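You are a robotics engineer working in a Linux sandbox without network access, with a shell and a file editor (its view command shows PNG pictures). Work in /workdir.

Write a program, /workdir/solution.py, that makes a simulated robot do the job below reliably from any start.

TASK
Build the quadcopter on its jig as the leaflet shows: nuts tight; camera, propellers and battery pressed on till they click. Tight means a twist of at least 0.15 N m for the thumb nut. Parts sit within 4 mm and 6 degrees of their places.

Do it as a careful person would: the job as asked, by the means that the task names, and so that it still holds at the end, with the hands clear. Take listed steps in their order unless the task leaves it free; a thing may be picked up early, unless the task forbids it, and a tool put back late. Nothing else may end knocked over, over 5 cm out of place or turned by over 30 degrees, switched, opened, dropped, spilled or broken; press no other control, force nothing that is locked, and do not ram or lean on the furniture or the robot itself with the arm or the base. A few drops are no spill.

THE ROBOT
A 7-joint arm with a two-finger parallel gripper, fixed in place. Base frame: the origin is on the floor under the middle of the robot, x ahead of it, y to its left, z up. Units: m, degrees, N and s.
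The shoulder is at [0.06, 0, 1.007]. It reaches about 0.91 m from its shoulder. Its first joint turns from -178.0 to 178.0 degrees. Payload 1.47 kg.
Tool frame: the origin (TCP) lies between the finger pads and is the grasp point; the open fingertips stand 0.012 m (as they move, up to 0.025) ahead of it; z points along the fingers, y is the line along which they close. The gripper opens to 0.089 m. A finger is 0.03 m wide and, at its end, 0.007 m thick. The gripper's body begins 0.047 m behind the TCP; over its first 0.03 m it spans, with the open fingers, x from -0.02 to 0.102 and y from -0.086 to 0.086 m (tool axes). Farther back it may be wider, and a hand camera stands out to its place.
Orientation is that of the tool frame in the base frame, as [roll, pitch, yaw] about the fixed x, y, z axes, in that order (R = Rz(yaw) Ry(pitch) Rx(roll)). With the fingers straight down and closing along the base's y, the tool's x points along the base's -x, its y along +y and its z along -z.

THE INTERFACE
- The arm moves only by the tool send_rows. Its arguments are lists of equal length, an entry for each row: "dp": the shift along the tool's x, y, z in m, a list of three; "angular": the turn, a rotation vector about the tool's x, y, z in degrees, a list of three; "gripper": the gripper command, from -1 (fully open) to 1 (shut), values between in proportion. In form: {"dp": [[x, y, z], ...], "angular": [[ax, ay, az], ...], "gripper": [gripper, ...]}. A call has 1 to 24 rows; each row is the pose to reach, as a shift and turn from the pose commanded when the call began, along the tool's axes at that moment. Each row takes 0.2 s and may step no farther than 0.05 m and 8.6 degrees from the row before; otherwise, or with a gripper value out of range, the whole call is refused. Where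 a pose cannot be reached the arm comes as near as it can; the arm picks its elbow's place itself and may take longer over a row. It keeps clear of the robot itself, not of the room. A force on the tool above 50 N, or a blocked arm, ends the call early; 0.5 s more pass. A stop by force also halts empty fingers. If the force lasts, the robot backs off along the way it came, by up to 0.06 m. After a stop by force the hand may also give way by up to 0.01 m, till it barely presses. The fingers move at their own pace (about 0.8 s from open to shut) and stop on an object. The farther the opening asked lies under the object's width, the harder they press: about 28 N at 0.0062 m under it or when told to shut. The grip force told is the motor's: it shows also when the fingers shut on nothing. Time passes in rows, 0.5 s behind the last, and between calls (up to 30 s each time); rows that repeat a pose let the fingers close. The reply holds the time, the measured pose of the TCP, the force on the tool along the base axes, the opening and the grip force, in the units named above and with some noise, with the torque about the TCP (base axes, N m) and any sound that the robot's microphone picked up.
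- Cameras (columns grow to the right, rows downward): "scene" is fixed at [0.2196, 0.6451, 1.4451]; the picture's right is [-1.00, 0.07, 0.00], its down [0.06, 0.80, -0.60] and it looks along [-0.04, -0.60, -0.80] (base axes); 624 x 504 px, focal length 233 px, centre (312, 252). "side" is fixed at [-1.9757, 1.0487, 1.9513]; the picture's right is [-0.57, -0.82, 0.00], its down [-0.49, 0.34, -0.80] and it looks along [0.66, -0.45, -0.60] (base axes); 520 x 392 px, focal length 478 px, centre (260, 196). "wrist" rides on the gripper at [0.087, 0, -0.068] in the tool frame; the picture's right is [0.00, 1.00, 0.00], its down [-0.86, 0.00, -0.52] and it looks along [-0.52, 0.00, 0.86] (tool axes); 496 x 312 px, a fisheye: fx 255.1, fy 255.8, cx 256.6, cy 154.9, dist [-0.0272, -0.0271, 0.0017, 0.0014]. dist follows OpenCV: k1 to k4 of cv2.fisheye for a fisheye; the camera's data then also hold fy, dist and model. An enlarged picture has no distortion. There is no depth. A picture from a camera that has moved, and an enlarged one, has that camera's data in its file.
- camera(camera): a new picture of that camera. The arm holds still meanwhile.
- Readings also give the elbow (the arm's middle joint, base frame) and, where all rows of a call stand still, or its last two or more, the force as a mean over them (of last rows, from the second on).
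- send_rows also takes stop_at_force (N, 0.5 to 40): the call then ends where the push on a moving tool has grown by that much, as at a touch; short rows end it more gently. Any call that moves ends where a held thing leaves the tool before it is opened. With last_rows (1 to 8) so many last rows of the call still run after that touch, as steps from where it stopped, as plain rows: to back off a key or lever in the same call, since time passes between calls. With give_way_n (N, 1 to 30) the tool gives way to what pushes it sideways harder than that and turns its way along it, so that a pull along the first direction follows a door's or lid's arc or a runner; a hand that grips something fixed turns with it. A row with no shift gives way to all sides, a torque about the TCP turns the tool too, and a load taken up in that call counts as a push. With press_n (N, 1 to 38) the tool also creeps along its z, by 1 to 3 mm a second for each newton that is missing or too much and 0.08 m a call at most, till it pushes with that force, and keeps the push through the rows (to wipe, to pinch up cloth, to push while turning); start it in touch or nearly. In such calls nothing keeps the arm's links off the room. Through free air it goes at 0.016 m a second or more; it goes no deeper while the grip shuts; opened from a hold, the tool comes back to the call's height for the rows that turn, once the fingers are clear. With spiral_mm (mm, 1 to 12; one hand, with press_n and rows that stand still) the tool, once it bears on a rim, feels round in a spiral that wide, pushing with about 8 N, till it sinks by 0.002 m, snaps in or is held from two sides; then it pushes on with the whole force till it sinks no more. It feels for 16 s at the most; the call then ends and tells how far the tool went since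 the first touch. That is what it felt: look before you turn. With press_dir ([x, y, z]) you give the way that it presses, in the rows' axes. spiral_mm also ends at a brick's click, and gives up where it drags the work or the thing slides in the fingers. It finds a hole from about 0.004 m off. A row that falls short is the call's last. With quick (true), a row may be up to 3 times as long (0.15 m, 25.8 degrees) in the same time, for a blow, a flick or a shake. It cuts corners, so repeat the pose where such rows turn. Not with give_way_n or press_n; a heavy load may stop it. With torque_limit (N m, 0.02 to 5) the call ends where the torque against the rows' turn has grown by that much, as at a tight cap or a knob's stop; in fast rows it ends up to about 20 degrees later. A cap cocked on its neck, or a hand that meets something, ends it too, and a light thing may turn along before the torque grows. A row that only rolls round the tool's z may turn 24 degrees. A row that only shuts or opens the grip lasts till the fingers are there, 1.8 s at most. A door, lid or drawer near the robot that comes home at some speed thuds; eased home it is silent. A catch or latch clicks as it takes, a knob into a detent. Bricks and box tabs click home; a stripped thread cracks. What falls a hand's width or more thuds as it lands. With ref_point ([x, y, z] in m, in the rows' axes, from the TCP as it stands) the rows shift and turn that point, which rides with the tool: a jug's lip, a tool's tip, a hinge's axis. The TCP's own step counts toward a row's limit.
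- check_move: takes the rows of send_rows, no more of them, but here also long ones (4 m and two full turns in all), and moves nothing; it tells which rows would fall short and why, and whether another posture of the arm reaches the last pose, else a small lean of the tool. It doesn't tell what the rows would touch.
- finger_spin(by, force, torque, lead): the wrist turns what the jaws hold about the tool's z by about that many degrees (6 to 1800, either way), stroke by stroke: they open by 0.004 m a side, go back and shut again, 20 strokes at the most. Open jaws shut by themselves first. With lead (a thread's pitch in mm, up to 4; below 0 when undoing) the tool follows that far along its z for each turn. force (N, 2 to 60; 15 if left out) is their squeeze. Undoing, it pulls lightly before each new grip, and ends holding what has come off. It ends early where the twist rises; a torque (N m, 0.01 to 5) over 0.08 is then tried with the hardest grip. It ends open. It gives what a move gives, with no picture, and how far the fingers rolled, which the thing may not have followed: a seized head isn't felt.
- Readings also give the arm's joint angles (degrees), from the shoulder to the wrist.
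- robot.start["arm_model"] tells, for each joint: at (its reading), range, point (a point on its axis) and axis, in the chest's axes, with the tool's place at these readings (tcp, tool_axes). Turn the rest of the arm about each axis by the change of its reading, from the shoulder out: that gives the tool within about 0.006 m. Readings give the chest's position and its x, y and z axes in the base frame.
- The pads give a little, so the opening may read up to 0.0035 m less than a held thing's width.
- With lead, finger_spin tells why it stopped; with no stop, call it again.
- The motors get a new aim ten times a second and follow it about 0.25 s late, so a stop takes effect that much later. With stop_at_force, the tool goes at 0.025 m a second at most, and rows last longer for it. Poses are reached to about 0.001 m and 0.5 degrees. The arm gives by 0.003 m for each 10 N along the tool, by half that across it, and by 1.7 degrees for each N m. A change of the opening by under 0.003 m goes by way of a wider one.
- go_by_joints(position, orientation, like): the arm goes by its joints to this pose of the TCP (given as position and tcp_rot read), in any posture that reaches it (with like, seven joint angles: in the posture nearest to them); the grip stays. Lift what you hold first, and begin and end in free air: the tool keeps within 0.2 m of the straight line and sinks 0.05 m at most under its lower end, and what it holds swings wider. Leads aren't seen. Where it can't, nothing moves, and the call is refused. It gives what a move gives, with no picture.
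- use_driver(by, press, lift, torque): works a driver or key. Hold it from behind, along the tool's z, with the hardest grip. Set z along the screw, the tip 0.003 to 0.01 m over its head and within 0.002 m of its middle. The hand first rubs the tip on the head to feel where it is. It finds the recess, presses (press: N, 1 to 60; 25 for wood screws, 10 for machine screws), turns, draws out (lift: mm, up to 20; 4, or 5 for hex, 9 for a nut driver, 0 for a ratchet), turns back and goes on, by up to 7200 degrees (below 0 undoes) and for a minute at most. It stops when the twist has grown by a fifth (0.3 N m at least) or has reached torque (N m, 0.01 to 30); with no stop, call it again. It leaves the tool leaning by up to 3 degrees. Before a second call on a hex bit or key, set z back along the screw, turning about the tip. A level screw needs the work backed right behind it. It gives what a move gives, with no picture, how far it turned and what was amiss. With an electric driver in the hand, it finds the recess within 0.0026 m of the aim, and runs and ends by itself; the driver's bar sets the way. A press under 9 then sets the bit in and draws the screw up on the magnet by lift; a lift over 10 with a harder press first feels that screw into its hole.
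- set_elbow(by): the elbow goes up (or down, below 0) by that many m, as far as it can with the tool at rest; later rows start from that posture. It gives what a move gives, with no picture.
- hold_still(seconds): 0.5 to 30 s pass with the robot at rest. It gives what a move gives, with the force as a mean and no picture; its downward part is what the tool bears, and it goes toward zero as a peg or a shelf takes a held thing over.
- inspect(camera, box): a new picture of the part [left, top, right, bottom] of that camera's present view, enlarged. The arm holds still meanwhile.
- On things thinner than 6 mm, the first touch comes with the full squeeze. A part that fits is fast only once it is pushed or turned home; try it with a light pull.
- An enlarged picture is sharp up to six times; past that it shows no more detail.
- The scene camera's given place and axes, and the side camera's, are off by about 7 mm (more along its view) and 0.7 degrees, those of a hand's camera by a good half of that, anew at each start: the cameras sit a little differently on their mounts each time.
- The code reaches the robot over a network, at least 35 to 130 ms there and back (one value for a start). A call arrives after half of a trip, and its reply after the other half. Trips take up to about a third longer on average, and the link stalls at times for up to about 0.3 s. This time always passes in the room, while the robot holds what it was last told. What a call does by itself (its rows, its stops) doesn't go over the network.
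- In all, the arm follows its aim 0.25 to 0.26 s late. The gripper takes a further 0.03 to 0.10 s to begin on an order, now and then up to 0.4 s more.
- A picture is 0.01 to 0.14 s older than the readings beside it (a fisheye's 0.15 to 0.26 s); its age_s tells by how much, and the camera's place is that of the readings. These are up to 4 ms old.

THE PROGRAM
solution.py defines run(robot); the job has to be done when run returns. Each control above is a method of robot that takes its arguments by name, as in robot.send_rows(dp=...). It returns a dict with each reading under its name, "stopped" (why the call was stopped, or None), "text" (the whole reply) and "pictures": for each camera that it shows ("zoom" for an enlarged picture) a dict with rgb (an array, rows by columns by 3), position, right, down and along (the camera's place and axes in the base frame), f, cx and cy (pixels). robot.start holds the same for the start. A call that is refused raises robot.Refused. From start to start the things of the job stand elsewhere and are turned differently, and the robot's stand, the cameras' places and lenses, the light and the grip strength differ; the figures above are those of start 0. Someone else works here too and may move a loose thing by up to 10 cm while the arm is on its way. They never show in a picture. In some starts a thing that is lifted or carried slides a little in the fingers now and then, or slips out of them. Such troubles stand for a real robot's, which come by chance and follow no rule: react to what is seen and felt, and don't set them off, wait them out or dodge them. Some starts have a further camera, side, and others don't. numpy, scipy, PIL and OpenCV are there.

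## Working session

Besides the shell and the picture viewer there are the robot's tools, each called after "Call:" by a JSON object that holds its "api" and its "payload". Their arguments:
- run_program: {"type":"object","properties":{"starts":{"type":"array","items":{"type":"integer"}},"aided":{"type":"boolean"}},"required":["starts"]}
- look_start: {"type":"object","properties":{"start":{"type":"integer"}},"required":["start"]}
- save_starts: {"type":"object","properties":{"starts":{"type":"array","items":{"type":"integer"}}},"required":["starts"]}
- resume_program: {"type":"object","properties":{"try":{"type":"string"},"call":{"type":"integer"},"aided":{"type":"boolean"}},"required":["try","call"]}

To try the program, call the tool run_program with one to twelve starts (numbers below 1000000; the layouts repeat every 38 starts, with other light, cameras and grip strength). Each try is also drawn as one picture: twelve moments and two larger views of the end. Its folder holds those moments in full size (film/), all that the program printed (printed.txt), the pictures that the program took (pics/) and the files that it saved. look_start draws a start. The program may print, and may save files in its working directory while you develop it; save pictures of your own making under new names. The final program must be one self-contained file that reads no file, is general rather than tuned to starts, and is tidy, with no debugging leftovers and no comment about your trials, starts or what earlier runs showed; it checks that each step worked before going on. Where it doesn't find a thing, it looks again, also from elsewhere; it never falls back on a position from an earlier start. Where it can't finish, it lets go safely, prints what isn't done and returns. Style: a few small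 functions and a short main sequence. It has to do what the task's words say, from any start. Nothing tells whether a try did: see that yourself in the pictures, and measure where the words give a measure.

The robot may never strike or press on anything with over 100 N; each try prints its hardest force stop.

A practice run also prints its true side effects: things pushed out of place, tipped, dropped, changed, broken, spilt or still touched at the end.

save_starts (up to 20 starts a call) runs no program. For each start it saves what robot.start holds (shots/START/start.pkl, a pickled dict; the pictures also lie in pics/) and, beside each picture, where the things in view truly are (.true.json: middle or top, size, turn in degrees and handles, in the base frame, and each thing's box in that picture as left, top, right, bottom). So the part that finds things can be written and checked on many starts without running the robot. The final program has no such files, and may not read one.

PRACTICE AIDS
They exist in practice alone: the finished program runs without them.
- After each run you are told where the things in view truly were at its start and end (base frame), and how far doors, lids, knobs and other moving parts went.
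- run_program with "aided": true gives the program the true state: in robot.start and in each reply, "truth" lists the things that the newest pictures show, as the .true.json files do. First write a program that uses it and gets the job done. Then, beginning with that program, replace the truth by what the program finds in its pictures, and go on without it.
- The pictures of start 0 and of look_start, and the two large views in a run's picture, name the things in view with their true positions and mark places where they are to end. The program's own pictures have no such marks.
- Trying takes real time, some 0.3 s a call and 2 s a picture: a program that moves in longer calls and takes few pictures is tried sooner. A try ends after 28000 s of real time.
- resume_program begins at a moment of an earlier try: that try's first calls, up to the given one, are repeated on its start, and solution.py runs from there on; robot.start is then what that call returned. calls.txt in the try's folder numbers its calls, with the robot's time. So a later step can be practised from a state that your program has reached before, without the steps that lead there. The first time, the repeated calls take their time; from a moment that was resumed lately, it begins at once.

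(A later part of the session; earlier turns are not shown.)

```bash
cd /workdir; cat src/c_arm.py src/d_vision.py
```

```text
# ---------------------------------------------------------------- the arm and the room it has

SHOULDER = np.array([60.0, 0.0, 1007.0])
HAND_CAMERA = from_axes((0, 1, 0), (-0.856, 0, -0.517), (-0.517, 0, 0.856), (86.7, 0, -68.4))
FULL_OPEN = 89.0


class Trouble(Exception):
    """A step did not work out."""


def tip_reach(opening):
    """How far the fingertips stand ahead of the TCP; they swing on 55 mm links."""
    return np.sqrt(55 ** 2 - (opening / 2 - 9) ** 2) - 30


def finger_boxes(opening):
    """The fingers and their links as (x0, x1, y0, y1, z0, z1) in the tool frame."""
    y, z = opening / 2, tip_reach(opening)
    one = [(-16, 16, y, y + 7, z - 15, z), (-16, 16, y, y + 13, z - 43, z - 15),
           (-20, 20, y, y + 19, z - 55, z - 43), (-20, 20, y, y + 38, -77, z - 55)]
    return one + [(x0, x1, -y1, -y0, z0, z1) for x0, x1, y0, y1, z0, z1 in one]


BODY_BOXES = [(-22, 22, -60, 60, -77, -47), (-38, 38, -60, 60, -135, -77), (70, 103, -18, 18, -105, -55),
              (-70, -38, -22, 22, -135, -85), (-50, 50, -50, 50, -185, -135), (-75, 75, -75, 75, -300, -185)]


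def box_points(boxes, step):
    """Points on the leading faces and the long edges of boxes."""
    points = []
    for x0, x1, y0, y1, z0, z1 in boxes:
        def span(a, b, gap):
            return np.linspace(a, b, int((b - a) / gap) + 2)
        points += itertools.product(span(x0, x1, step), span(y0, y1, step), [z1])
        points += itertools.product((x0, x1), (y0, y1), span(z0, z1, 2 * step))
    return np.array(points)


@functools.lru_cache(64)
def finger_points(opening):
    boxes = finger_boxes(opening)
    return np.vstack([box_points(boxes[::4], 3.6), box_points(boxes[1::4] + boxes[2::4] + boxes[3::4], 8)])


BODY_POINTS = np.vstack([box_points(BODY_BOXES[:4], 14), box_points(BODY_BOXES[4:], 80)])


def finger_solids(opening):
    return [Solid("hand", list(itertools.product(b[:2], b[2:4], b[4:]))) for b in finger_boxes(opening)]


def posture(T):
    """For tool poses, with the elbow up: whether they can be reached, the arm's stretch and its last joint."""
    z = T[..., :3, 2]
    flange = T[..., :3, 3] - 246.8 * z - SHOULDER
    forearm = out = unit(flange * [1, 1, 0])
    for _ in range(4):
        ahead = unit(forearm - z * np.sum(forearm * z, -1, keepdims=True))
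        wrist = flange - 76 * ahead
        stretch = np.linalg.norm(wrist, axis=-1)
        bend = np.arccos(np.clip((351.2 ** 2 + stretch ** 2 - 297.7 ** 2) / (702.4 * stretch), -1, 1))
        rise = (np.arcsin(wrist[..., 2] / stretch) - bend - 0.2225)[..., None]
        forearm = unit(wrist * [1, 1, 0]) * np.cos(rise) + UP * np.sin(rise)
    roll = np.degrees(np.arctan2(-np.sum(ahead * T[..., :3, 1], -1), np.sum(ahead * T[..., :3, 0], -1)))
    fine = (stretch < 640) & (stretch > 150) & (np.sum(forearm * z, -1) < 0.975) & (np.sum(ahead * out, -1) > 0.2)
    return fine, stretch, roll


def pointing_down(heading, lean=(0, 0, 0)):
    """The tool turned so that its camera stands out toward heading, then leaned by a rotation vector."""
    return pose(turn=lean) @ pose(turn=np.multiply.outer(heading, UP)) @ FLIP


def heading_and_lean(T):
    axis = np.cross(-UP, T[:3, 2])
    lean = unit(axis) * math.degrees(math.atan2(np.linalg.norm(axis), -T[2, 2]))
    return bearing((pose(turn=-lean) @ T)[:3, 0]), lean


def between(A, B, step=45.0, extra_turn=0, turn_step=7.5):
    """Poses from A (left out) to B, near enough to each other to be rows."""
    (h0, lean0), (h1, lean1) = heading_and_lean(A), heading_and_lean(B)
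    turn = wrap(h1 - h0) + extra_turn
    count = max(np.linalg.norm(B[:3, 3] - A[:3, 3]) / step, math.hypot(turn, np.linalg.norm(lean1 - lean0)) / turn_step)
    t = np.linspace(0, 1, int(count) + 2)[1:]
    poses = pointing_down(h0 + turn * t, lean0 + np.outer(t, lean1 - lean0))
    return list(shifted(poses, A[:3, 3] + np.outer(t, B[:3, 3] - A[:3, 3])))


class Relief:
    """The height of whatever stands in the room, on a millimetre grid that starts at the frame's origin."""

    def __init__(self, frame, heights):
        self.frame, self.heights, self.into = frame, heights, inv(frame)

    def cells(self, local):
        index = (local[..., :2] + 0.5).astype(np.int32)
        return tuple(np.clip(index[..., k], 0, self.heights.shape[k] - 1) for k in (0, 1))

    def with_things(self, things):
        heights = self.heights.copy()
        for thing in things:
            for area, top in solid_tops(thing.shape, (self.into @ thing.T).tobytes(), heights.shape):
                np.maximum(heights[area], top, out=heights[area])
        return Relief(self.frame, heights)

    def widened(self, by):
        return Relief(self.frame, cv2.dilate(self.heights, cv2.getStructuringElement(cv2.MORPH_ELLIPSE, (2 * by + 1,) * 2)))

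    def under(self, points):
        return self.heights[self.cells(carry(self.into, points))] + self.frame[2, 3]

    def gap(self, poses, points):
        """The least height of the points over the relief, for each pose."""
        placed = carry((self.into @ poses).astype(np.float32), points.astype(np.float32))
        return (placed[..., 2] - self.heights[self.cells(placed)]).min(-1)


class Room:
    """A relief with a narrow and a wide margin, and the middle of the bench top."""

    def __init__(self, relief, middle):
        self.near, self.wide, self.middle = relief.widened(1), relief.widened(10), middle


@functools.lru_cache(96)
def solid_tops(shape, placement, size):
    """The grid area and the top surface of each of a shape's solids."""
    T, tops = np.frombuffer(placement).reshape(4, 4), []
    for solid in shape.solids:
        corners, planes = carry(T, solid.corners), solid.planes @ inv(T)
        low, high = (np.clip(c[:2], 0, size).astype(int) for c in (corners.min(0), corners.max(0) + 2))
        x, y = np.ogrid[low[0]:high[0], low[1]:high[1]]
        top, bottom = corners[:, 2].max(), corners[:, 2].min()
        for a, b, c, d in planes:
            level = (0.3 * math.hypot(a, b) - d - a * x - b * y) / (c if abs(c) > 1e-6 else 1e-6)
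            top, bottom = (np.minimum(top, level), bottom) if c > -1e-6 else (top, np.maximum(bottom, level))
        tops.append((np.s_[low[0]:high[0], low[1]:high[1]], np.where(top >= bottom, top, -999).astype(np.float32)))
    return tops


class Arm:
    """The robot's controls in millimetres and base-frame poses."""

    def __init__(self, robot):
        self.robot, self.lens = robot, robot.start["pictures"]["wrist"]
        self.grip, self.sounds = -1.0, []
        self.note(robot.start)

    def note(self, reply):
        self.reply = reply
        self.T = pose(np.array(reply["position"]) * 1000,
                      Rotation.from_euler("xyz", reply["tcp_rot"], degrees=True).as_rotvec(degrees=True))
        self.opening, self.force = reply["opening"] * 1000, np.array(reply["ft_force"])
        self.sounds += [line for line in reply["text"].splitlines() if "sound" in line or "heard" in line]
        return reply["stopped"]

    def rows(self, poses, **options):
        """Send up to 24 poses as rows, and tell why the call stopped early, if it did."""
        steps = inv(self.T) @ np.array(poses)
        return self.note(self.robot.send_rows(dp=(steps[:, :3, 3] / 1000).tolist(), angular=turn_of(steps).tolist(),
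                                              gripper=[self.grip] * len(steps), **options))

    def follow(self, poses, rest=0, **options):
        poses = list(poses) + [poses[-1]] * rest
        while poses:
            poses = between(self.T, poses[0], 48)[:-1] + poses
            stopped = self.rows(poses[:22], **options)
            miss = np.linalg.norm((self.T - poses[:22][-1])[:3, 3])
            poses = poses[22:]
            if stopped or miss > 15:
                return stopped or "out of reach"
        return None

    def line(self, T, step=45.0, rest=0, **options):
        return self.follow(between(self.T, T, step), rest, **options)

    def trim(self, T, within=0.2):
        """Take out what the arm is still off by."""
        for _ in range(4):
            off = inv(self.T) @ T
            if np.linalg.norm(off[:3, 3]) < within and np.linalg.norm(turn_of(off)) < within:
                return
            self.line(T, rest=1)

    def aim_fingers(self, opening):
        self.grip = float(np.clip(1 - 2 * opening / FULL_OPEN, -1, 1))

    def fingers(self, opening):
        self.aim_fingers(opening)
        self.rows([self.T] * 2)

    def route(self, goal, room, load=np.zeros((0, 3))):
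        """The lowest free way to the goal, drawing back toward the middle of the bench if need be; None without one."""
        opening = max(self.opening, FULL_OPEN * (1 - self.grip) / 2)
        points = np.vstack([BODY_POINTS, finger_points(round(opening))[::2], load[::2]])
        roll = self.reply["joint angles"][6]

        def raised(T, inward, height):
            T = shifted(T, (room.middle - T[:3, 3]) * [inward, inward, 0])
            return shifted(T, UP * max(0, room.middle[2] + height - carry(T, points)[:, 2].min()))

        for first, last in sorted(itertools.product((0, 0.15, 0.3, 0.6, 1), repeat=2), key=sum):
            for extra, height in itertools.product((0, -360, 360), (40, 55, 70, 90, 115)):
                A, B = raised(self.T, first, height), raised(goal, last, height)
                legs = (self.T, A, 0), (A, B, extra), (B, goal, 0)
                poses = np.array([T for a, b, turn in legs for T in between(a, b, 45, turn)])
                fine, stretch, rolls = posture(poses)
                rolls = np.unwrap(rolls, period=360)
                rolls += 360 * round((roll - rolls[0]) / 360)
                if (np.abs(rolls).max() < max(186, abs(rolls[0]) + 3) and stretch.max() < 645
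                        and (fine | (stretch > 600))[2:].all()
                        and room.wide.gap(np.array(between(A, B, 12, extra, 3)), points).min() > 8
                        and all(room.near.gap(np.array(between(a, b, 6)), points).min() > -1
                                for (a, b, _), inward in zip(legs[::2], (first, last)) if inward)):
                    return list(poses)
        return None

    def travel(self, goal, room, load=np.zeros((0, 3))):
        way = self.route(goal, room, load)
        stopped = self.follow(way, rest=2) if way else "there is no free way"
        if stopped:
            raise Trouble(f"the arm did not get to its goal: {stopped}")
        elbow, wrist = np.array(self.reply["elbow"]) * 1000 - SHOULDER, carry(self.T, (0, 0, -247)) - SHOULDER
        if abs(np.cross(unit(wrist * [1, 1, 0]), elbow)[2]) > 110 and abs(posture(self.T)[2]) < 165:
            self.note(self.robot.set_elbow(by=0.3))
            self.line(goal, rest=2)

    def unfold(self, goal):
        """Go to a goal high over the bench, and take the posture with the elbow up there."""
        self.line(shifted(self.T, goal[:3, 3] - self.T[:3, 3]))
        like = [bearing(goal[:3, 3] - SHOULDER), -15, 0, 115, 0, 75, posture(goal)[2]]
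        self.note(self.robot.go_by_joints(position=(goal[:3, 3] / 1000).tolist(), like=np.array(like).tolist(),
                                          orientation=Rotation.from_matrix(goal[:3, :3]).as_euler("xyz", degrees=True).tolist()))
        self.line(goal, rest=2)

    def picture(self, points):
        """An enlarged picture from the hand camera that takes in these points, as far as it sees them."""
        seen = carry(inv(self.T @ HAND_CAMERA), points)
        seen = seen[:, :2] / np.maximum(seen[:, 2:], 10)
        middle, half = (seen.min(0) + seen.max(0)) / 2, np.ptp(seen, axis=0).max() / 2
        lens = self.lens
        matrix = np.array([[lens["f"], 0, lens["cx"]], [0, lens["fy"], lens["cy"]], [0, 0, 1]])
        corners = middle + half * np.array([[[-1, -1], [-1, 1], [1, -1], [1, 1.0]]])
        u, v = cv2.fisheye.distortPoints(corners, matrix, np.array(lens["dist"]))[0].T
        rows, columns = lens["rgb"].shape[:2]
        box = np.clip([u[:2].max(), v[::2].max(), u[2:].min() + 1, v[1::2].min() + 1], 0, [columns, rows] * 2)
        return self.robot.inspect(camera="wrist", box=[int(b) for b in box])["pictures"]["zoom"]


# ---------------------------------------------------------------- seeing

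HUES = {"red": (-23, 9, 0.35), "orange": (1, 8, 0.45), "gold": (15, 5, 0.4), "brass": (20, 11, 0.35),
        "yellow": (23, 7, 0.4), "green": (110, 24, 0.22), "teal": (148, 9, 0.4), "blue": (182, 11, 0.4),
        "purple": (235, 22, 0.2)}
UNSURE = 90
RANDOM = np.random.default_rng(0)


def ramp(x, zero, one):
    return np.clip((x - zero) / (one - zero), 0, 1)


def chroma(rgb):
    """Brightness, and the colour's place along blue to red and along purple to green."""
    r, g, b = np.moveaxis(rgb, -1, 0)
    value = (r + g + b) / 3
    return value, (r - b) / (value + 50), (g - (r + b) / 2) * 1.155 / (value + 50)


def colour_planes(rgb):
    """How well each pixel fits each of the colours, from 0 to 255."""
    value, warm, green = chroma(rgb)
    strength, hue = np.hypot(warm, green), np.degrees(np.arctan2(green, warm))
    shade = 1 + 0.7 * ramp(value, 110, 30)
    plain = ramp(np.abs(green - 0.02), 0.14, 0.09)

    def band(low, high):
        return plain * ramp(warm / shade, low - 0.02, low + 0.02) * ramp(warm / shade, high + 0.02, high - 0.02)

    planes = {"any": value / 255,
              "table": band(-0.28, -0.112) * ramp(value, 20, 35),
              "tan": band(0.11, 0.27) * ramp(value, 25, 45),
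              "black": np.maximum(band(-0.112, 0.13) * ramp(value, 125, 60), ramp(value, 25, 15) * ramp(strength, 0.4, 0.25)),
              "grey": band(-0.112, 0.06) * ramp(value, 30, 60),
              "white": band(-0.07, 0.125) * ramp(value, 60, 110),
              "steel": band(-0.12, 0.13),
              "navy": ramp(value, 100, 50) * ramp(warm, 0.05, -0.1)}
    for name, (middle, width, least) in HUES.items():
        planes[name] = ramp(np.abs(wrap(hue - middle)), width + 5, width - 2) * ramp(strength, least - 0.1, least + 0.1)
    return (np.array([planes[name] for name in COLOURS]) * 255).astype(np.uint8)


def white_balance(picture):
    """The gains that give the bench top its usual blue-grey in this camera."""
    rgb = picture["rgb"].reshape(-1, 3).astype(np.float32)
    value, warm, green = chroma(rgb)
    top = rgb[(warm > -0.32) & (warm < -0.105) & (np.abs(green - 0.02) < 0.08) & (value > 70) & (value < 160)]
    if len(top) < 200:
        return np.ones(3, np.float32)
    gains = np.array([0.86, 1.02, 1.12], np.float32) / np.median(top / top.mean(1, keepdims=True), axis=0)
    return gains / gains.mean()


class View:
    """A picture without distortion, and where it was taken from."""

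    def __init__(self, picture, gains, correction=np.eye(4)):
        axes = Rotation.from_matrix(np.column_stack([picture[k] for k in ("right", "down", "along")])).as_matrix()
        self.T = from_axes(*axes.T, np.array(picture["position"]) * 1000) @ correction
        self.gains, self.f, self.centre = gains, picture["f"], np.array([picture["cx"], picture["cy"]]) - 0.5
        rgb = cv2.GaussianBlur(picture["rgb"].astype(np.float32), (0, 0), 0.7) * gains
        self.planes = colour_planes(rgb)
        self.rgb = np.clip(rgb + 0.5, 0, 255).astype(np.uint8)
        self.size = np.array(self.rgb.shape[1::-1])
        self.hidden = np.pad(np.zeros(self.size[::-1] - 4, bool), 2, constant_values=True)
        self.eye, self.in_front, self.claims = self.T[:3, 3], [], {}

    def project(self, points, T=np.eye(4)):
        seen = carry((inv(self.T) @ T).astype(np.asarray(points).dtype), points)
        return seen[..., :2] * (self.f / np.maximum(seen[..., 2:], 5)) + self.centre.astype(seen.dtype)

    def rays(self, pixels):
        return unit(np.column_stack([(pixels - self.centre) / self.f, np.ones(len(pixels))])) @ self.T[:3, :3].T

    def cells(self, pixels):
        x, y = np.moveaxis((pixels + 0.5).astype(np.int32), -1, 0)
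        return np.clip(y, 0, self.size[1] - 1), np.clip(x, 0, self.size[0] - 1)

    def shows(self, points):
        return ~self.hidden[self.cells(self.project(points))]

    def mask(self, solids, T, grow=2):
        mask = np.zeros(self.size[::-1], np.uint8)
        for solid in solids:
            hull = cv2.convexHull(np.clip(self.project(solid.corners, T), -9999, 9999).round().astype(np.int32))
            cv2.fillConvexPoly(mask, hull, 1)
        return cv2.dilate(mask, np.ones((2 * grow + 1,) * 2, np.uint8)) > 0

    def claim(self, thing):
        """The pixels that this thing accounts for."""
        key = thing.kind.name, thing.T.tobytes()
        if key not in self.claims:
            self.claims[key] = False
            if self.shows(thing.skin).any():
                for colour in {s.colour for s in thing.shape.solids} - {"any", "tan", thing.kind.ground}:
                    solids = [s for s in thing.shape.solids if s.colour == colour]
                    self.claims[key] |= self.mask(solids, thing.T, 3) & (self.planes[COLOURS.index(colour)] > 25)
        return self.claims[key]

    def unexplained(self, things):
        """The colour planes, with what is hidden or belongs to these things marked as unsure."""
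        taken = self.hidden.copy()
        for thing in things:
            taken |= self.claim(thing)
        planes = self.planes.copy()
        np.copyto(planes[1:], UNSURE, where=taken)
        return planes


def likeness(shape, poses, view, planes, count=96):
    """For each pose, how well the shape's colour borders agree with the picture, from 0 to 1."""
    eyes = np.einsum("nji,nj->ni", poses[:, :3, :3], view.eye - poses[:, :3, 3])
    ways = shape.pairs_from(eyes)
    y, x = view.cells(view.project(shape.pairs[ways, :, :count].reshape(len(poses), -1, 3), poses))
    cell = (y * view.size[0] + x).reshape(len(poses), 2, count)
    fit = planes.ravel()[cell + shape.pair_colours[ways, None, :count] * planes[0].size] / np.float32(255)
    value = planes.ravel()[cell].astype(np.float32)
    contrast = np.minimum(np.abs(value[:, 0] - value[:, 1]) * 4 / (value[:, 0] + 30), 1)
    return np.mean(fit[:, 0] * (0.25 + 0.75 * np.maximum(1 - fit[:, 1], 0.8 * contrast)), 1)


def jiggled(poses, middle, eye, size, free):
    """Poses shaken about the shape's middle, most of all along the line of sight."""
    count, centres = len(poses), carry(poses, middle)
    size = size * RANDOM.uniform(0.2, 1.3, (count, 1))
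    shift = RANDOM.normal(size=(count, 3)) * size * [1, 1, 0]
    shift += unit(centres - eye) * RANDOM.normal(size=(count, 1)) * size * free[0]
    turn = RANDOM.normal(size=(count, 3)) * size * free[1:]
    return pose(centres + shift, turn) @ shifted(poses, -centres)


def climb(score, T, middle, eye, size, free, rounds=9):
    """The best pose near T by a shrinking random search, and its score."""
    poses = T[None]
    for k in range(rounds):
        trial = jiggled(poses[RANDOM.integers(len(poses), size=160)], middle, eye, size * 0.8 ** k, free)
        poses = np.concatenate([poses, trial])
        scores = score(poses)
        order = np.argsort(-scores)[:8]
        poses = poses[order]
    return poses[0], scores[order[0]]


def find_edges(shape, T, view, reach, others):
    """Where the picture's edges lie beside the shape's: points, image normals, offsets in pixels and weights."""
    k, out, inside, outside = shape.outline(carry(inv(T), view.eye))
    points = carry(T, shape.points[k])
    seen = view.shows(points)
    for solids, frame in others:
        to = carry(inv(frame), points) - carry(inv(frame), view.eye)
        seen &= first_hit(solids, carry(inv(frame), view.eye), unit(to))[0] > np.linalg.norm(to, axis=1) - 1.5
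    k, out, inside, outside, points = k[seen], out[seen], inside[seen], outside[seen], points[seen]
    if not len(k):
        return points, np.zeros((0, 2)), np.zeros(0), np.zeros(0)
    pixels = view.project(points)
    normals = unit(view.project(shape.points[k] + 0.1 * shape.along[k], T) - pixels)[:, ::-1] * [1, -1]
    normals *= np.sign(np.sum(normals * (view.project(shape.points[k] + 0.1 * out, T) - pixels), 1))[:, None]
    steps = np.arange(-reach - 4, reach + 5)
    line = (pixels[:, None] + steps[:, None] * normals[:, None]).astype(np.float32)
    rgb = cv2.remap(view.rgb.astype(np.float32), line, None, cv2.INTER_LINEAR, borderMode=cv2.BORDER_REPLICATE)
    slope = np.linalg.norm(rgb[:, 4:-2] - rgb[:, 2:-4], axis=2)
    before, here, after = slope[:, :-2], slope[:, 1:-1], slope[:, 2:]
    fit = view.planes[(inside[:, None], *view.cells(line))] / 255
    inner, outer = (fit[:, :-8] + fit[:, 1:-7] + fit[:, 2:-6]) / 3, (fit[:, 8:] + fit[:, 7:-1]) / 2
    strength = here / (rgb[:, 4:-4].mean(2) + 30) * (here >= before) * (here > after)
    merit = np.sqrt(ramp(strength, 0.03, 0.5)) * (0.1 + 0.9 * inner) * (1 - 0.5 * outer * (inside != outside)[:, None])
    best = np.arange(len(k)), np.argmax(merit * np.exp(-(steps[4:-4] / (reach + 1)) ** 2), 1)
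    a, b, c = before[best], here[best], after[best]
    offsets = steps[4:-4][best[1]] + np.clip(0.5 * (a - c) / np.minimum(a - 2 * b + c, -1e-6), -1, 1)
    return points, normals, offsets, merit[best] * np.where(inside == outside, 0.5, 1)


def refine(shape, T, views, spread, others=(), prior=None, pivot=None, reaches=(10, 7, 5, 3, 2, 2), mount=1e-4):
    """Fit the pose to the edges in the views, and tell what share of the edges was found.

    It may stray from the prior by about spread (shifts and turns, in the pivot's axes). With a mount of some
    millimetres, the camera's place on the hand is fitted too and the views are moved with it."""
    prior = T if prior is None else prior
    pivot = at(*carry(T, shape.middle)) if pivot is None else pivot
    nudges = pose(np.eye(6)[:, :3] * 1e-3, np.eye(6)[:, 3:] * 1e-3)
    firmness = np.diag(1 / np.array([*spread, *[mount] * 3, *[mount / 5] * 3]) ** 2)
    for reach in reaches:
        rows = []
        for view in views:
            points, normals, offset, merit = find_edges(shape, T, view, reach, [*others, *view.in_front])
            moves = np.concatenate([pivot @ nudges @ inv(pivot), view.T @ inv(nudges) @ inv(view.T)])
            slopes = np.sum((view.project(points, moves) - view.project(points)) * normals, 2).T * 1e3
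            error = 0.4 + 0.08 * view.f / np.linalg.norm(pivot[:3, 3] - view.eye)
            rows.append((slopes, offset, merit, merit * 60 / max(len(merit), 100) / error ** 2))
        J, offset, merit, weight = (np.concatenate(column) for column in zip(*rows))
        drift = inv(pivot) @ T @ inv(prior) @ pivot
        drift, step = np.concatenate([drift[:3, 3], turn_of(drift), np.zeros(6)]), np.zeros(12)
        for _ in range(6):
            trust = weight / (1 + ((offset - J @ step) / (0.35 * reach)) ** 2) ** 2
            step = np.linalg.solve(J.T @ (J * trust[:, None]) + firmness + np.eye(12) * 0.02,
                                   J.T @ (trust * offset) - firmness @ drift)
        T = pivot @ pose(step[:3], step[3:6]) @ inv(pivot) @ T
        for view in views if mount > 0.1 else ():
            view.T[:] = view.T @ pose(step[6:9], step[9:])
    found = (np.abs(offset - J @ step) < 1.8) * np.minimum(merit * 5, 1)
    return T, found.sum() / max(len(found), 20)


def guesses(kind, view, pixels, ground, count):
    """Random resting poses that put a point of the kind's key colour on one of the pixels."""
    solids = [s for s in kind.shape.solids if s.colour == kind.key]
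    ends = np.vstack([s.corners[RANDOM.integers(len(s.corners), size=(40, 2))] for s in solids])
    ends = ends[RANDOM.integers(len(ends), size=count)]
    marks = ends[:, 0] + (ends[:, 1] - ends[:, 0]) * RANDOM.random((count, 1))
    rests = np.array([shifted(R, -UP * carry(R, kind.shape.corners)[:, 2].min()) for R in kind.rests])
    loose = RANDOM.random((count, 1)) ** 2 * kind.loose
    poses = (pose(turn=RANDOM.normal(size=(count, 3)) * loose * [18, 18, 0])
             @ pose(turn=np.outer(RANDOM.uniform(0, 360, count), UP)) @ rests[RANDOM.integers(len(rests), size=count)])
    marks = carry(poses, marks[:, None])[:, 0]
    rays, spots = view.rays(pixels[RANDOM.integers(len(pixels), size=count)]), view.eye[None]
    for _ in range(2):
        height = ground(spots) + np.maximum(marks[:, 2], 0) + 12 * loose[:, 0]
        spots = view.eye + rays * ((height - view.eye[2]) / np.minimum(rays[:, 2], -0.1))[:, None]
    return shifted(poses, spots - marks)


def distinct(kind, poses, scores, count):
    """The best poses that differ from each other, with their scores."""
    order = np.argsort(-scores)[:12 * count]
    poses, scores = poses[order], scores[order]
    marks = carry(poses[:, None] @ kind.twins[::max(len(kind.twins) // 6, 1)], np.array([kind.shape.low, kind.shape.high]))
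    chosen, free = [], np.ones(len(poses), bool)
    while free.any() and len(chosen) < count:
        chosen.append(np.argmax(free))
        free &= np.linalg.norm(marks - marks[chosen[-1], 0], axis=3).max(2).min(1) > 0.3 * kind.shape.radius
    return poses[chosen], scores[chosen]


def best_guesses(kind, view, planes, pixels, ground, count):
    """A few different poses that fit these pixels best, with their scores."""
    def score(poses, samples):
        return np.concatenate([likeness(kind.shape, poses[k:k + 2000], view, planes, samples)
                               for k in range(0, len(poses), 2000)]) - kind.unrest(poses)

    poses = guesses(kind, view, pixels, ground, count)
    poses = poses[np.argsort(-score(poses, 16))[:count // 8]]
    poses, scores = distinct(kind, poses, score(poses, 48), 48)
    free = (1, 2, 2, 2) if kind.loose else (4, 0, 0, 0.6)
    for size in (4, 3, 2.5, 2, 1.5):
        trials = np.concatenate([poses, jiggled(np.tile(poses, (24, 1, 1)), kind.shape.middle, view.eye, size, free)])
        scores = score(trials, 48).reshape(25, -1)
        poses = trials[np.argmax(scores, 0) * len(poses) + np.arange(len(poses))]
    return list(zip(*distinct(kind, poses, score(poses, 96), 4)[::-1]))


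def key_pixels(kind, planes, most=1e9):
    """The pixels in patches of the kind's key colour; large patches are thinned out to this many."""
    mask = cv2.morphologyEx((planes[COLOURS.index(kind.key)] > 140).astype(np.uint8), cv2.MORPH_OPEN, np.ones((2, 2)))
    _, labels, stats, _ = cv2.connectedComponentsWithStats(mask)
    return np.argwhere(mask * RANDOM.random(mask.shape) > np.maximum(1 - most / stats[labels, 4], 0))[:, ::-1]
```

```bash
cd /workdir; cat src/e_bench.py src/f_grips.py
```

```text
# ---------------------------------------------------------------- what lies on the bench

LEVEL = (20, 20, 20, 0.01, 0.01, 20)
FLAT = (20, 20, 0.3, 0.01, 0.01, 20)
FREE = (5, 5, 3, 8, 8, 20)
GRID = at(-520, -800), (900, 1400)


def on_plane(view, pixels, height):
    rays = view.rays(pixels)
    return view.eye + rays * ((height - view.eye[2]) / np.minimum(rays[:, 2], -0.05))[:, None]


def grid_points(frame, size, step):
    x, y = np.mgrid[0:size[0]:step, 0:size[1]:step]
    return carry(frame, np.column_stack([x.ravel(), y.ravel(), np.zeros(x.size)])), x.shape


def find_jig(view):
    """The jig's likeliest pose in one picture of the bench, and its score."""
    planes = view.unexplained([])
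    pixels = key_pixels(JIG, planes)
    if len(pixels) < 20:
        return None, 0

    def anywhere_below_the_shoulder(spots):
        return SHOULDER[2] - RANDOM.uniform(220, 320, len(spots))

    poses = [T for _, T in best_guesses(JIG, view, planes, pixels, anywhere_below_the_shoulder, 40000)]
    poses += [T @ at(16, 0, 0, 180) for T in poses]
    score = functools.partial(likeness, JIG.shape, view=view, planes=planes)
    return max((climb(score, T, JIG.shape.middle, view.eye, 5, (4, 0, 0, 0.6), 14) for T in poses), key=lambda r: r[1])


def find_card(kind, views, jig):
    """Where the card's rectangle best parts tan from bench top; the cards face the same way as the jig."""
    inside = np.pad(np.ones(((kind.shape.high - kind.shape.low)[:2] / 3).round().astype(int), np.float32), 5)
    template = (2 * inside - 1) * (1 - cv2.erode(inside, np.ones((15, 15))))
    best = -np.inf, None
    for yaw in range(-15, 16, 3):
        frame = jig @ at(z=-2, yaw=yaw) @ at(-350, -550)
        points, size = grid_points(frame, (700, 1100), 3)
        tan, count = np.zeros((2, len(points)), np.float32)
        for view in views:
            cells, shown = view.cells(view.project(points)), view.shows(points)
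            tan += shown * (view.planes[COLOURS.index("tan")][cells] / 255 - view.planes[COLOURS.index("table")][cells] / 255)
            count += shown
        fits = cv2.matchTemplate((tan / np.maximum(count, 1)).reshape(size), template, cv2.TM_CCORR)
        x, y = 3 * (np.unravel_index(fits.argmax(), fits.shape) + (np.array(template.shape) - 1) / 2)
        best = max(best, (fits.max() / np.abs(template).sum(), frame @ at(x, y, -6)), key=lambda b: b[0])
    return refine(kind.shape, best[1], views, FLAT)[0], best[0]


def table_mask(views, frame, things):
    """Which cells of a 2 mm grid show bare bench top, which mostly card, and which may be hidden by known things."""
    points, size = grid_points(frame, GRID[1], 2)
    bare, covered = np.zeros((2, len(points)), bool)
    tan = np.zeros(len(points))
    for view in views:
        cells, shown = view.cells(view.project(points)), view.shows(points)
        table = (view.planes[COLOURS.index("table")] > 100).astype(np.uint8)
        bare |= shown & (cv2.morphologyEx(table, cv2.MORPH_OPEN, np.ones((3, 3)))[cells] > 0)
        tan += shown * (view.planes[COLOURS.index("tan")][cells] - 128.0)
        for thing in things:
            if view.shows(thing.skin).any():
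                covered |= shown & view.mask(thing.shape.solids, thing.T, 3)[cells]
    _, labels, stats, _ = cv2.connectedComponentsWithStats(bare.reshape(size).astype(np.uint8))
    return np.isin(labels, 1 + np.flatnonzero(stats[1:, 4] > 300)), tan.reshape(size) > 0, covered.reshape(size)


def surroundings(views, jig, things):
    """The bench top, a wall wherever it ends but at the front, and all else that stands on it, as a relief."""
    frame = jig @ at(z=-8) @ GRID[0]
    bare, tan, covered = table_mask(views, frame, things)
    outline = cv2.approxPolyDP(cv2.convexHull(cv2.findNonZero(bare.astype(np.uint8))), 2, True)
    top = cv2.fillConvexPoly(np.zeros(bare.shape, np.uint8), outline, 1) > 0
    strange = cv2.morphologyEx((top & ~bare & ~covered).astype(np.uint8), cv2.MORPH_OPEN, np.ones((4, 4)))
    upright = cv2.morphologyEx(strange, cv2.MORPH_OPEN, cv2.getStructuringElement(cv2.MORPH_ELLIPSE, (45, 45)))
    upright = cv2.dilate(upright, np.ones((35, 35))) * strange
    foreign = cv2.morphologyEx((tan & ~covered).astype(np.uint8), cv2.MORPH_OPEN, np.ones((7, 7)))
    foreign = cv2.morphologyEx(foreign, cv2.MORPH_CLOSE, np.ones((21, 21))) * strange
    heights = 30 * strange + 10 * foreign + np.minimum(5 * np.cumsum(upright[::-1], 0)[::-1], 290) * upright
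    last = np.flatnonzero(top.sum(1) > 0.8 * top.sum(1).max())[-1]
    front = (np.arange(len(top))[:, None] > last) & top[last]
    heights = np.where(top, heights, np.where(front, -200, 1500)).astype(np.float32)
    return Relief(frame, cv2.resize(heights, GRID[1][::-1], interpolation=cv2.INTER_NEAREST))


class Scene:
    """The fixtures and parts that have been found, and the room around them."""

    def __init__(self, jig, views):
        self.jig = Thing(JIG, jig, loose=False)
        self.things = [self.jig]
        self.table = jig[2, 3] - 8
        for kind in CARDS:
            T, fit = find_card(kind, views, jig)
            self.things += [Thing(kind, T, loose=False)] * int(fit > 0.4)
        self.chart(views)

    def chart(self, views):
        self.backdrop = surroundings(views, self.jig.T, self.things)
        standing = self.backdrop.heights > 35
        self.clear = Relief(self.backdrop.frame, cv2.erode(standing.astype(np.float32), np.ones((21, 21))) * 999
                            + (cv2.dilate(self.backdrop.heights, np.ones((41, 41))) < -100) * np.float32(999))
        self.bare = Relief(self.backdrop.frame, np.zeros_like(self.backdrop.heights))

    def loose(self, kind=None):
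        return [t for t in self.things if t.loose and kind in (None, t.kind)]

    def missing(self, kind):
        return sum(step.kind is kind for step in STEPS) - sum(t.kind is kind for t in self.things)

    def relief(self, *without):
        return self.backdrop.with_things([t for t in self.things if t not in without])

    def room(self, *without):
        return Room(self.relief(*without), carry(self.jig.T, (20, 0, -8)))

    def forget_clutter(self):
        """Drop the small unexplained spots from the chart: they are loose parts, or their shadows."""
        heights = self.backdrop.heights
        large = cv2.dilate((heights > 35).astype(np.uint8), np.ones((61, 61))) > 0
        heights[(heights == 30) & ~large] = 0

    def finished(self):
        """The parts as they will stand when all is built."""
        return [Thing(step.kind, self.jig.T @ ON_JIG @ step.seat, loose=False) for step in STEPS]

    def workplace(self, margin=34):
        return self.bare.with_things(self.finished()).widened(margin)

    def in_the_way(self):
        """The loose parts that lie where the quadcopter or the fingers around it will be, the highest first."""
        taken = self.workplace(18)
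        things = [t for t in self.loose() if t.kind is not BOTTOM and taken.under(t.skin).max() > self.table + 1]
        return sorted(things, key=lambda t: -t.skin[:, 2].mean())

    def neighbours(self, thing, within=40):
        """The other loose parts near this one, the nearest first."""
        gaps = {t: cKDTree(t.skin[:, :2]).query(thing.skin[:, :2])[0].min() for t in self.loose() if t is not thing}
        return sorted((t for t in gaps if gaps[t] < within), key=gaps.get)

    def lying_on(self, thing):
        """A loose part that lies across this one, if there is any."""
        own = self.bare.with_things([thing]).heights
        for other in self.neighbours(thing, 8):
            theirs = self.bare.with_things([other]).heights
            both = (own > 0) & (theirs > 0)
            if both.sum() > 12 and np.median((theirs - own)[both]) > 0:
                return other
        return None

    def burden(self, thing):
        """How awkward the thing is to get at."""
        return 50 * bool(self.lying_on(thing)) + 10 * len(self.neighbours(thing, 12)) + tilt_of(thing.T)

    def confirm(self, thing, views, view):
        """Whether a last view from close by still shows the thing in its place; if so, it is measured with that view too."""
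        T, found = refine(thing.shape, thing.T, [view], (1, 1, 1, 1, 1, 1), self.around(thing), reaches=(8, 5, 3))
        if found < 0.35 or thing.kind.apart(T, thing.T) > 2.5:
            return False
        thing.T, _ = refine(thing.shape, thing.T, [view, *views], FREE, self.around(thing), reaches=(5, 3, 2))
        return True

    def around(self, thing):
        """What may hide a part of this thing."""
        return [(t.shape.solids, t.T) for t in self.things if t is not thing and t.kind not in CARDS
                and np.linalg.norm(t.middle - thing.middle) < t.shape.radius + thing.shape.radius + 20]

    def settle(self, thing, views, planes, ground, size):
        """Move the thing to where it fits the views best, and tell how well it fits there."""
        kind, points = thing.kind, thing.shape.skin[::max(len(thing.shape.skin) // 120, 1)]

        def score(poses):
            gap = ground.gap(poses, points)
            fit = np.mean([likeness(kind.shape, poses, view, planes[view]) for view in views], 0)
            return fit - kind.unrest(poses) - 0.01 * np.maximum(-gap - 1, 0) - 0.003 * np.maximum(gap - 1, 0)

        if size:
            thing.T, _ = climb(score, thing.T, kind.shape.middle, views[0].eye, size, (2, 3, 3, 2), 11)
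        thing.T, found = refine(kind.shape, thing.T, views, FREE, self.around(thing))
        return (min(score(thing.T[None])[0], 0.85) + min(found, 0.75)) / 1.6

    @staticmethod
    def views_of(thing, views, least=0.0):
        """Up to three of the views that show the most of this thing."""
        shares = np.array([view.shows(thing.skin).mean() for view in views])
        ranks = shares - [0.02 * np.linalg.norm((thing.middle - view.eye)[:2]) / 100 for view in views]
        return [views[k] for k in np.argsort(-ranks)[:3] if shares[k] >= max(0.8 * shares.max(), least)]

    def search(self, kind, views, ground):
        """The likeliest thing of this kind in what the views leave unexplained, and how well it fits."""
        planes, guessed = {view: view.unexplained(self.things) for view in views}, []
        for view in views:
            scale = (view.eye[2] - self.table) / view.f
            pixels = key_pixels(kind, planes[view], 2 * (kind.shape.radius / scale) ** 2)
            spots = on_plane(view, pixels, self.table + 8)
            off = [np.linalg.norm((spots - v.eye)[:, :2], axis=1) + 999 * ~v.shows(spots) for v in views]
            pixels = pixels[(np.argmin(off, 0) == views.index(view)) & (self.clear.under(spots) < self.table + 1)]
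            area = len(pixels) * scale ** 2
            if area > 25:
                count = int(np.clip(area * 8, 4000, 30000))
                guessed += best_guesses(kind, view, planes[view], pixels, ground.under, count)
        best = None, 0
        for score, T in sorted(guessed, key=lambda g: -g[0])[:7]:
            if score > max(0.3, best[1] - 0.3):
                for yaw in range(0, 360, 90 if kind in (SPEED_BOARD, FLIGHT_BOARD) else 360):
                    thing = Thing(kind, T @ at(yaw=yaw))
                    fit = self.settle(thing, self.views_of(thing, views), planes, ground, 3)
                    best = max(best, (thing, fit), key=lambda b: b[1])
        return best

    def measure(self, thing, views, ground, afresh):
        """Fit a loose part to the views anew, or forget it if they show that it has gone."""
        self.things.remove(thing)
        planes = {view: view.unexplained(self.things) for view in views}
        trials = [Thing(thing.kind, thing.T) for _ in range(2)]
        fits = [(self.settle(t, views, planes, ground, size), t) for t, size in zip(trials, (0, 3))]
        if afresh:
            other, fit = self.search(thing.kind, views, ground)
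            fits += [(fit - 0.002 * np.linalg.norm(other.middle - thing.middle), other)] if other else []
        fit, best = max(fits, key=lambda f: f[0])
        if fit > SURE:
            thing.T, thing.fit = best.T, fit
            self.things.append(thing)

    def update(self, views, afresh=None):
        """Measure the loose parts in these views, and look for those that are missing."""
        ground = self.bare.with_things([t for t in self.things if not t.loose])
        for thing in sorted(self.loose(), key=lambda t: t is afresh) if views else ():
            seeing = self.views_of(thing, views, 0.5 if thing is afresh else 0.75)
            if seeing:
                self.measure(thing, seeing, ground, thing is afresh)
        for kind in SEARCH_ORDER if views else ():
            for _ in range(self.missing(kind)):
                thing, fit = self.search(kind, views, ground)
                if fit < SURE:
                    break
                thing.fit = fit
                self.things.append(thing)


SURE = 0.5


# ---------------------------------------------------------------- choosing a grip

PITCHES = (0, *[s * p for p in (6, 12, 20, 28, 36, 45, 55, 68, 80, 90) for s in SIGNS])
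ROLLS = (0, -7, 7, -15, 15, -25, 25)
PLAY = 4.0

# The tool's pose in the part's frame, the width held, the part's goal, and how far above it the fingers let go.
Grip = namedtuple("Grip", "G width goal drop merit")


def hand_gap(room, poses, width):
    """How far the hand stays over the room, with its fingers shut on this width or opened a little wider."""
    points = np.vstack([finger_points(width), finger_points(width + 2 * PLAY)])
    return np.minimum(room.near.gap(poses, points), room.wide.gap(poses, BODY_POINTS) - 4)


def ease(poses):
    """What it costs the arm to take these tool poses; infinite where it cannot."""
    fine, stretch, roll = posture(poses)
    cost = np.maximum(stretch - 600, 0) / 100 + np.maximum(np.abs(roll) - 150, 0) / 100 + tilt_of(poses @ FLIP) / 120
    return np.where(fine & (np.abs(roll) < 169) & (poses[..., 2, 2] < -0.4), cost, np.inf)


def hold_on(faces, local):
    """How firmly the pads hold two faces, for tool poses in their frame; far below zero if they miss."""
    x, z = np.meshgrid(np.linspace(-0.5, 0.5, int(faces.length / 2) + 2) * faces.length,
                       np.linspace(-0.5, 0.5, int(faces.height / 1.5) + 2) * faces.height)
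    merits = []
    for side in SIGNS:
        spots = carry(inv(local), np.column_stack([x.ravel(), np.full(x.size, side * faces.width / 2), z.ravel()]))
        inside = np.minimum(tip_reach(faces.width) - spots[..., 2], 15 - np.abs(spots[..., 0]))
        bite, area = inside.max(1), np.clip(inside - 0.5, 0, 1).mean(1) * faces.length * faces.height
        merits.append(np.where(bite > 1.9, 0.5 * np.log(np.clip(bite, 1, 7)) + 0.1 * np.log(np.clip(area, 1, 40)), -9))
    return np.minimum(*merits)


@functools.cache
def grip_table(kind, faces):
    """Tool poses on two faces, as deep as the part's own shape allows: the faces' frames, the poses in them, merits."""
    sides = (0, -5, 5, -10, 10) if faces.length < 10 else (0,)
    heading, pitch, roll, side = np.array(list(itertools.product(faces.headings, PITCHES, ROLLS, sides)), float).T
    frames = pose(faces.middle, np.outer(heading, UP))
    depth = min(faces.height / 2 + faces.past, 11) - tip_reach(faces.width)
    local = (FLIP @ pose(turn=np.outer(pitch, (0, 1, 0))) @ pose(turn=np.outer(roll, (1, 0, 0)))
             @ pose(np.outer(side, (1, 0, 0)) + UP * depth))
    back = np.zeros(len(local), np.float32)
    for chunk in np.array_split(np.arange(len(local)), len(local) // 500 + 1):
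        x, y, z = np.moveaxis(carry(inv(frames[chunk] @ local[chunk]), kind.shape.skin), -1, 0)
        slack = 0.8 + np.abs(np.sin(np.radians(roll[chunk, None]))) * faces.height / 2
        fingers = (np.abs(x) < 17) & (np.abs(y) > faces.width / 2 + slack) & (np.abs(y) < faces.width / 2 + PLAY + 13)
        limits = np.where(fingers, tip_reach(faces.width) + 1, np.where((np.abs(x) < 26) & (np.abs(y) < 64), -43, -70))
        back[chunk] = np.maximum((limits - z).max(1), 0)
    local = local @ pose(-np.outer(back, UP))
    merit = faces.merit - np.abs(pitch) / 100 - np.abs(roll) / 30 - np.abs(side) / 30
    usable = hold_on(faces, local) > 0
    return frames[usable], local[usable], merit[usable]


def backed_off(local, tools, room, width, spare=0.0):
    """The grips drawn back along the fingers till the hand is free of the room, and the gaps that are left."""
    for _ in range(2):
        back = np.clip(-hand_gap(room, tools, width) - spare, 0, 30) / -tools[:, 2, 2]
        local, tools = local @ pose(-np.outer(back, UP)), tools @ pose(-np.outer(back, UP))
    return local, hand_gap(room, tools, width)


def best_grip_on(faces, thing, goals, costs, room, rule):
    """The best grip on these faces that takes the thing to one of the goals."""
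    frames, local, merit = grip_table(thing.kind, faces)
    merit = merit - ease(thing.T @ frames @ local)
    keep = np.flatnonzero(np.isfinite(merit) & rule.allows(frames @ local))
    keep = keep[np.argsort(-merit[keep])[:3000]]
    if not len(keep):
        return None
    frames, local, merit = frames[keep], local[keep], merit[keep]
    local, gap = backed_off(local, thing.T @ frames @ local, room, faces.width)
    hold = np.where(gap > -0.5, hold_on(faces, local), -9)
    keep = np.flatnonzero(hold > 0)
    pairs = (merit + hold)[keep, None] - costs - ease(goals @ (frames @ local)[keep, None])
    order = np.argsort(-pairs.ravel())[:min(np.isfinite(pairs).sum(), 6000)]
    for start in range(0, len(order), 600):
        k, goal = np.unravel_index(order[start:start + 600], pairs.shape)
        rest, k = pairs[k, goal] - hold[keep[k]], keep[k]
        final, gap = backed_off(local[k], goals[goal] @ frames[k] @ local[k], room, faces.width, rule.drop)
        drop, firm = np.maximum(-gap, 0), hold_on(faces, final)
        tools = thing.T @ frames[k] @ final
        free = np.min([hand_gap(room, tools @ at(z=-back), faces.width) for back in (0, 8, 20)], 0) > -0.5
        total = np.where(free & (drop < rule.drop + 0.5) & (firm > 0), rest + firm - drop / 25, -np.inf)
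        best = np.argmax(total)
        if np.isfinite(total[best]):
            return Grip(frames[k[best]] @ final[best], faces.width, goals[goal[best]], min(drop[best], rule.drop), total[best])
    return None


def best_grip(thing, goals, costs, room, rule):
    grips = [best_grip_on(faces, thing, goals, costs, room, rule) for faces in thing.kind.faces]
    return max(filter(None, grips), key=lambda grip: grip.merit, default=None)


class Rule:
    """What a grip has to keep to: how far over its goal a part may be let go, and whether it must be held on its axis."""

    def __init__(self, drop=0.0, on_axis=False):
        self.drop, self.on_axis = drop, on_axis

    def allows(self, G):
        centred = (G[..., 2, 2] < -0.999) & (np.linalg.norm(G[..., :2, 3], axis=-1) < 1.5)
        return centred | (not self.on_axis)


def parking_places(thing, scene, taken):
    """Level, free places within easy reach for the thing to stand upright, and what each costs."""
    relief = scene.relief(thing).with_things(scene.finished())
    high, low = relief.widened(13), Relief(relief.frame, cv2.erode(relief.heights, np.ones((11, 11))))
    spots, _ = grid_points(relief.frame, GRID[1], 12)
    reach = np.linalg.norm((spots - SHOULDER)[:, :2], axis=1)
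    spots = spots[(reach > 300) & (reach < 640) & (high.under(spots) < scene.table + 7) & (low.under(spots) > scene.table - 1)
                  & (taken.under(spots) < scene.table + 20) & (scene.clear.under(spots) < scene.table + 1)]
    spots[:, 2] = relief.under(spots)
    turns = pose(turn=np.outer(np.arange(0, 360, 30), UP)) @ at(*-thing.shape.middle[:2])
    poses = (pose(spots)[:, None] @ turns).reshape(-1, 4, 4)
    outline = thing.shape.skin[::max(len(thing.shape.skin) // 60, 1)] * [1, 1, 0]
    points = carry(poses, outline)
    level = (high.under(points).max(1) - low.under(points).min(1) < 1) & (taken.under(points).max(1) < scene.table + 20)
    poses, points = poses[level], points[level]
    middles = points.mean(1)
    costs = (np.linalg.norm(middles - thing.middle, axis=1) / 1000 + 0.3 * (relief.widened(24).under(points).max(1) > middles[:, 2] + 7)
             + np.abs(np.linalg.norm((middles - SHOULDER)[:, :2], axis=1) - 470) / 1000 + RANDOM.random(len(poses)) * 0.1)
    best = np.argsort(costs)[:24]
    return poses[best], costs[best]
```

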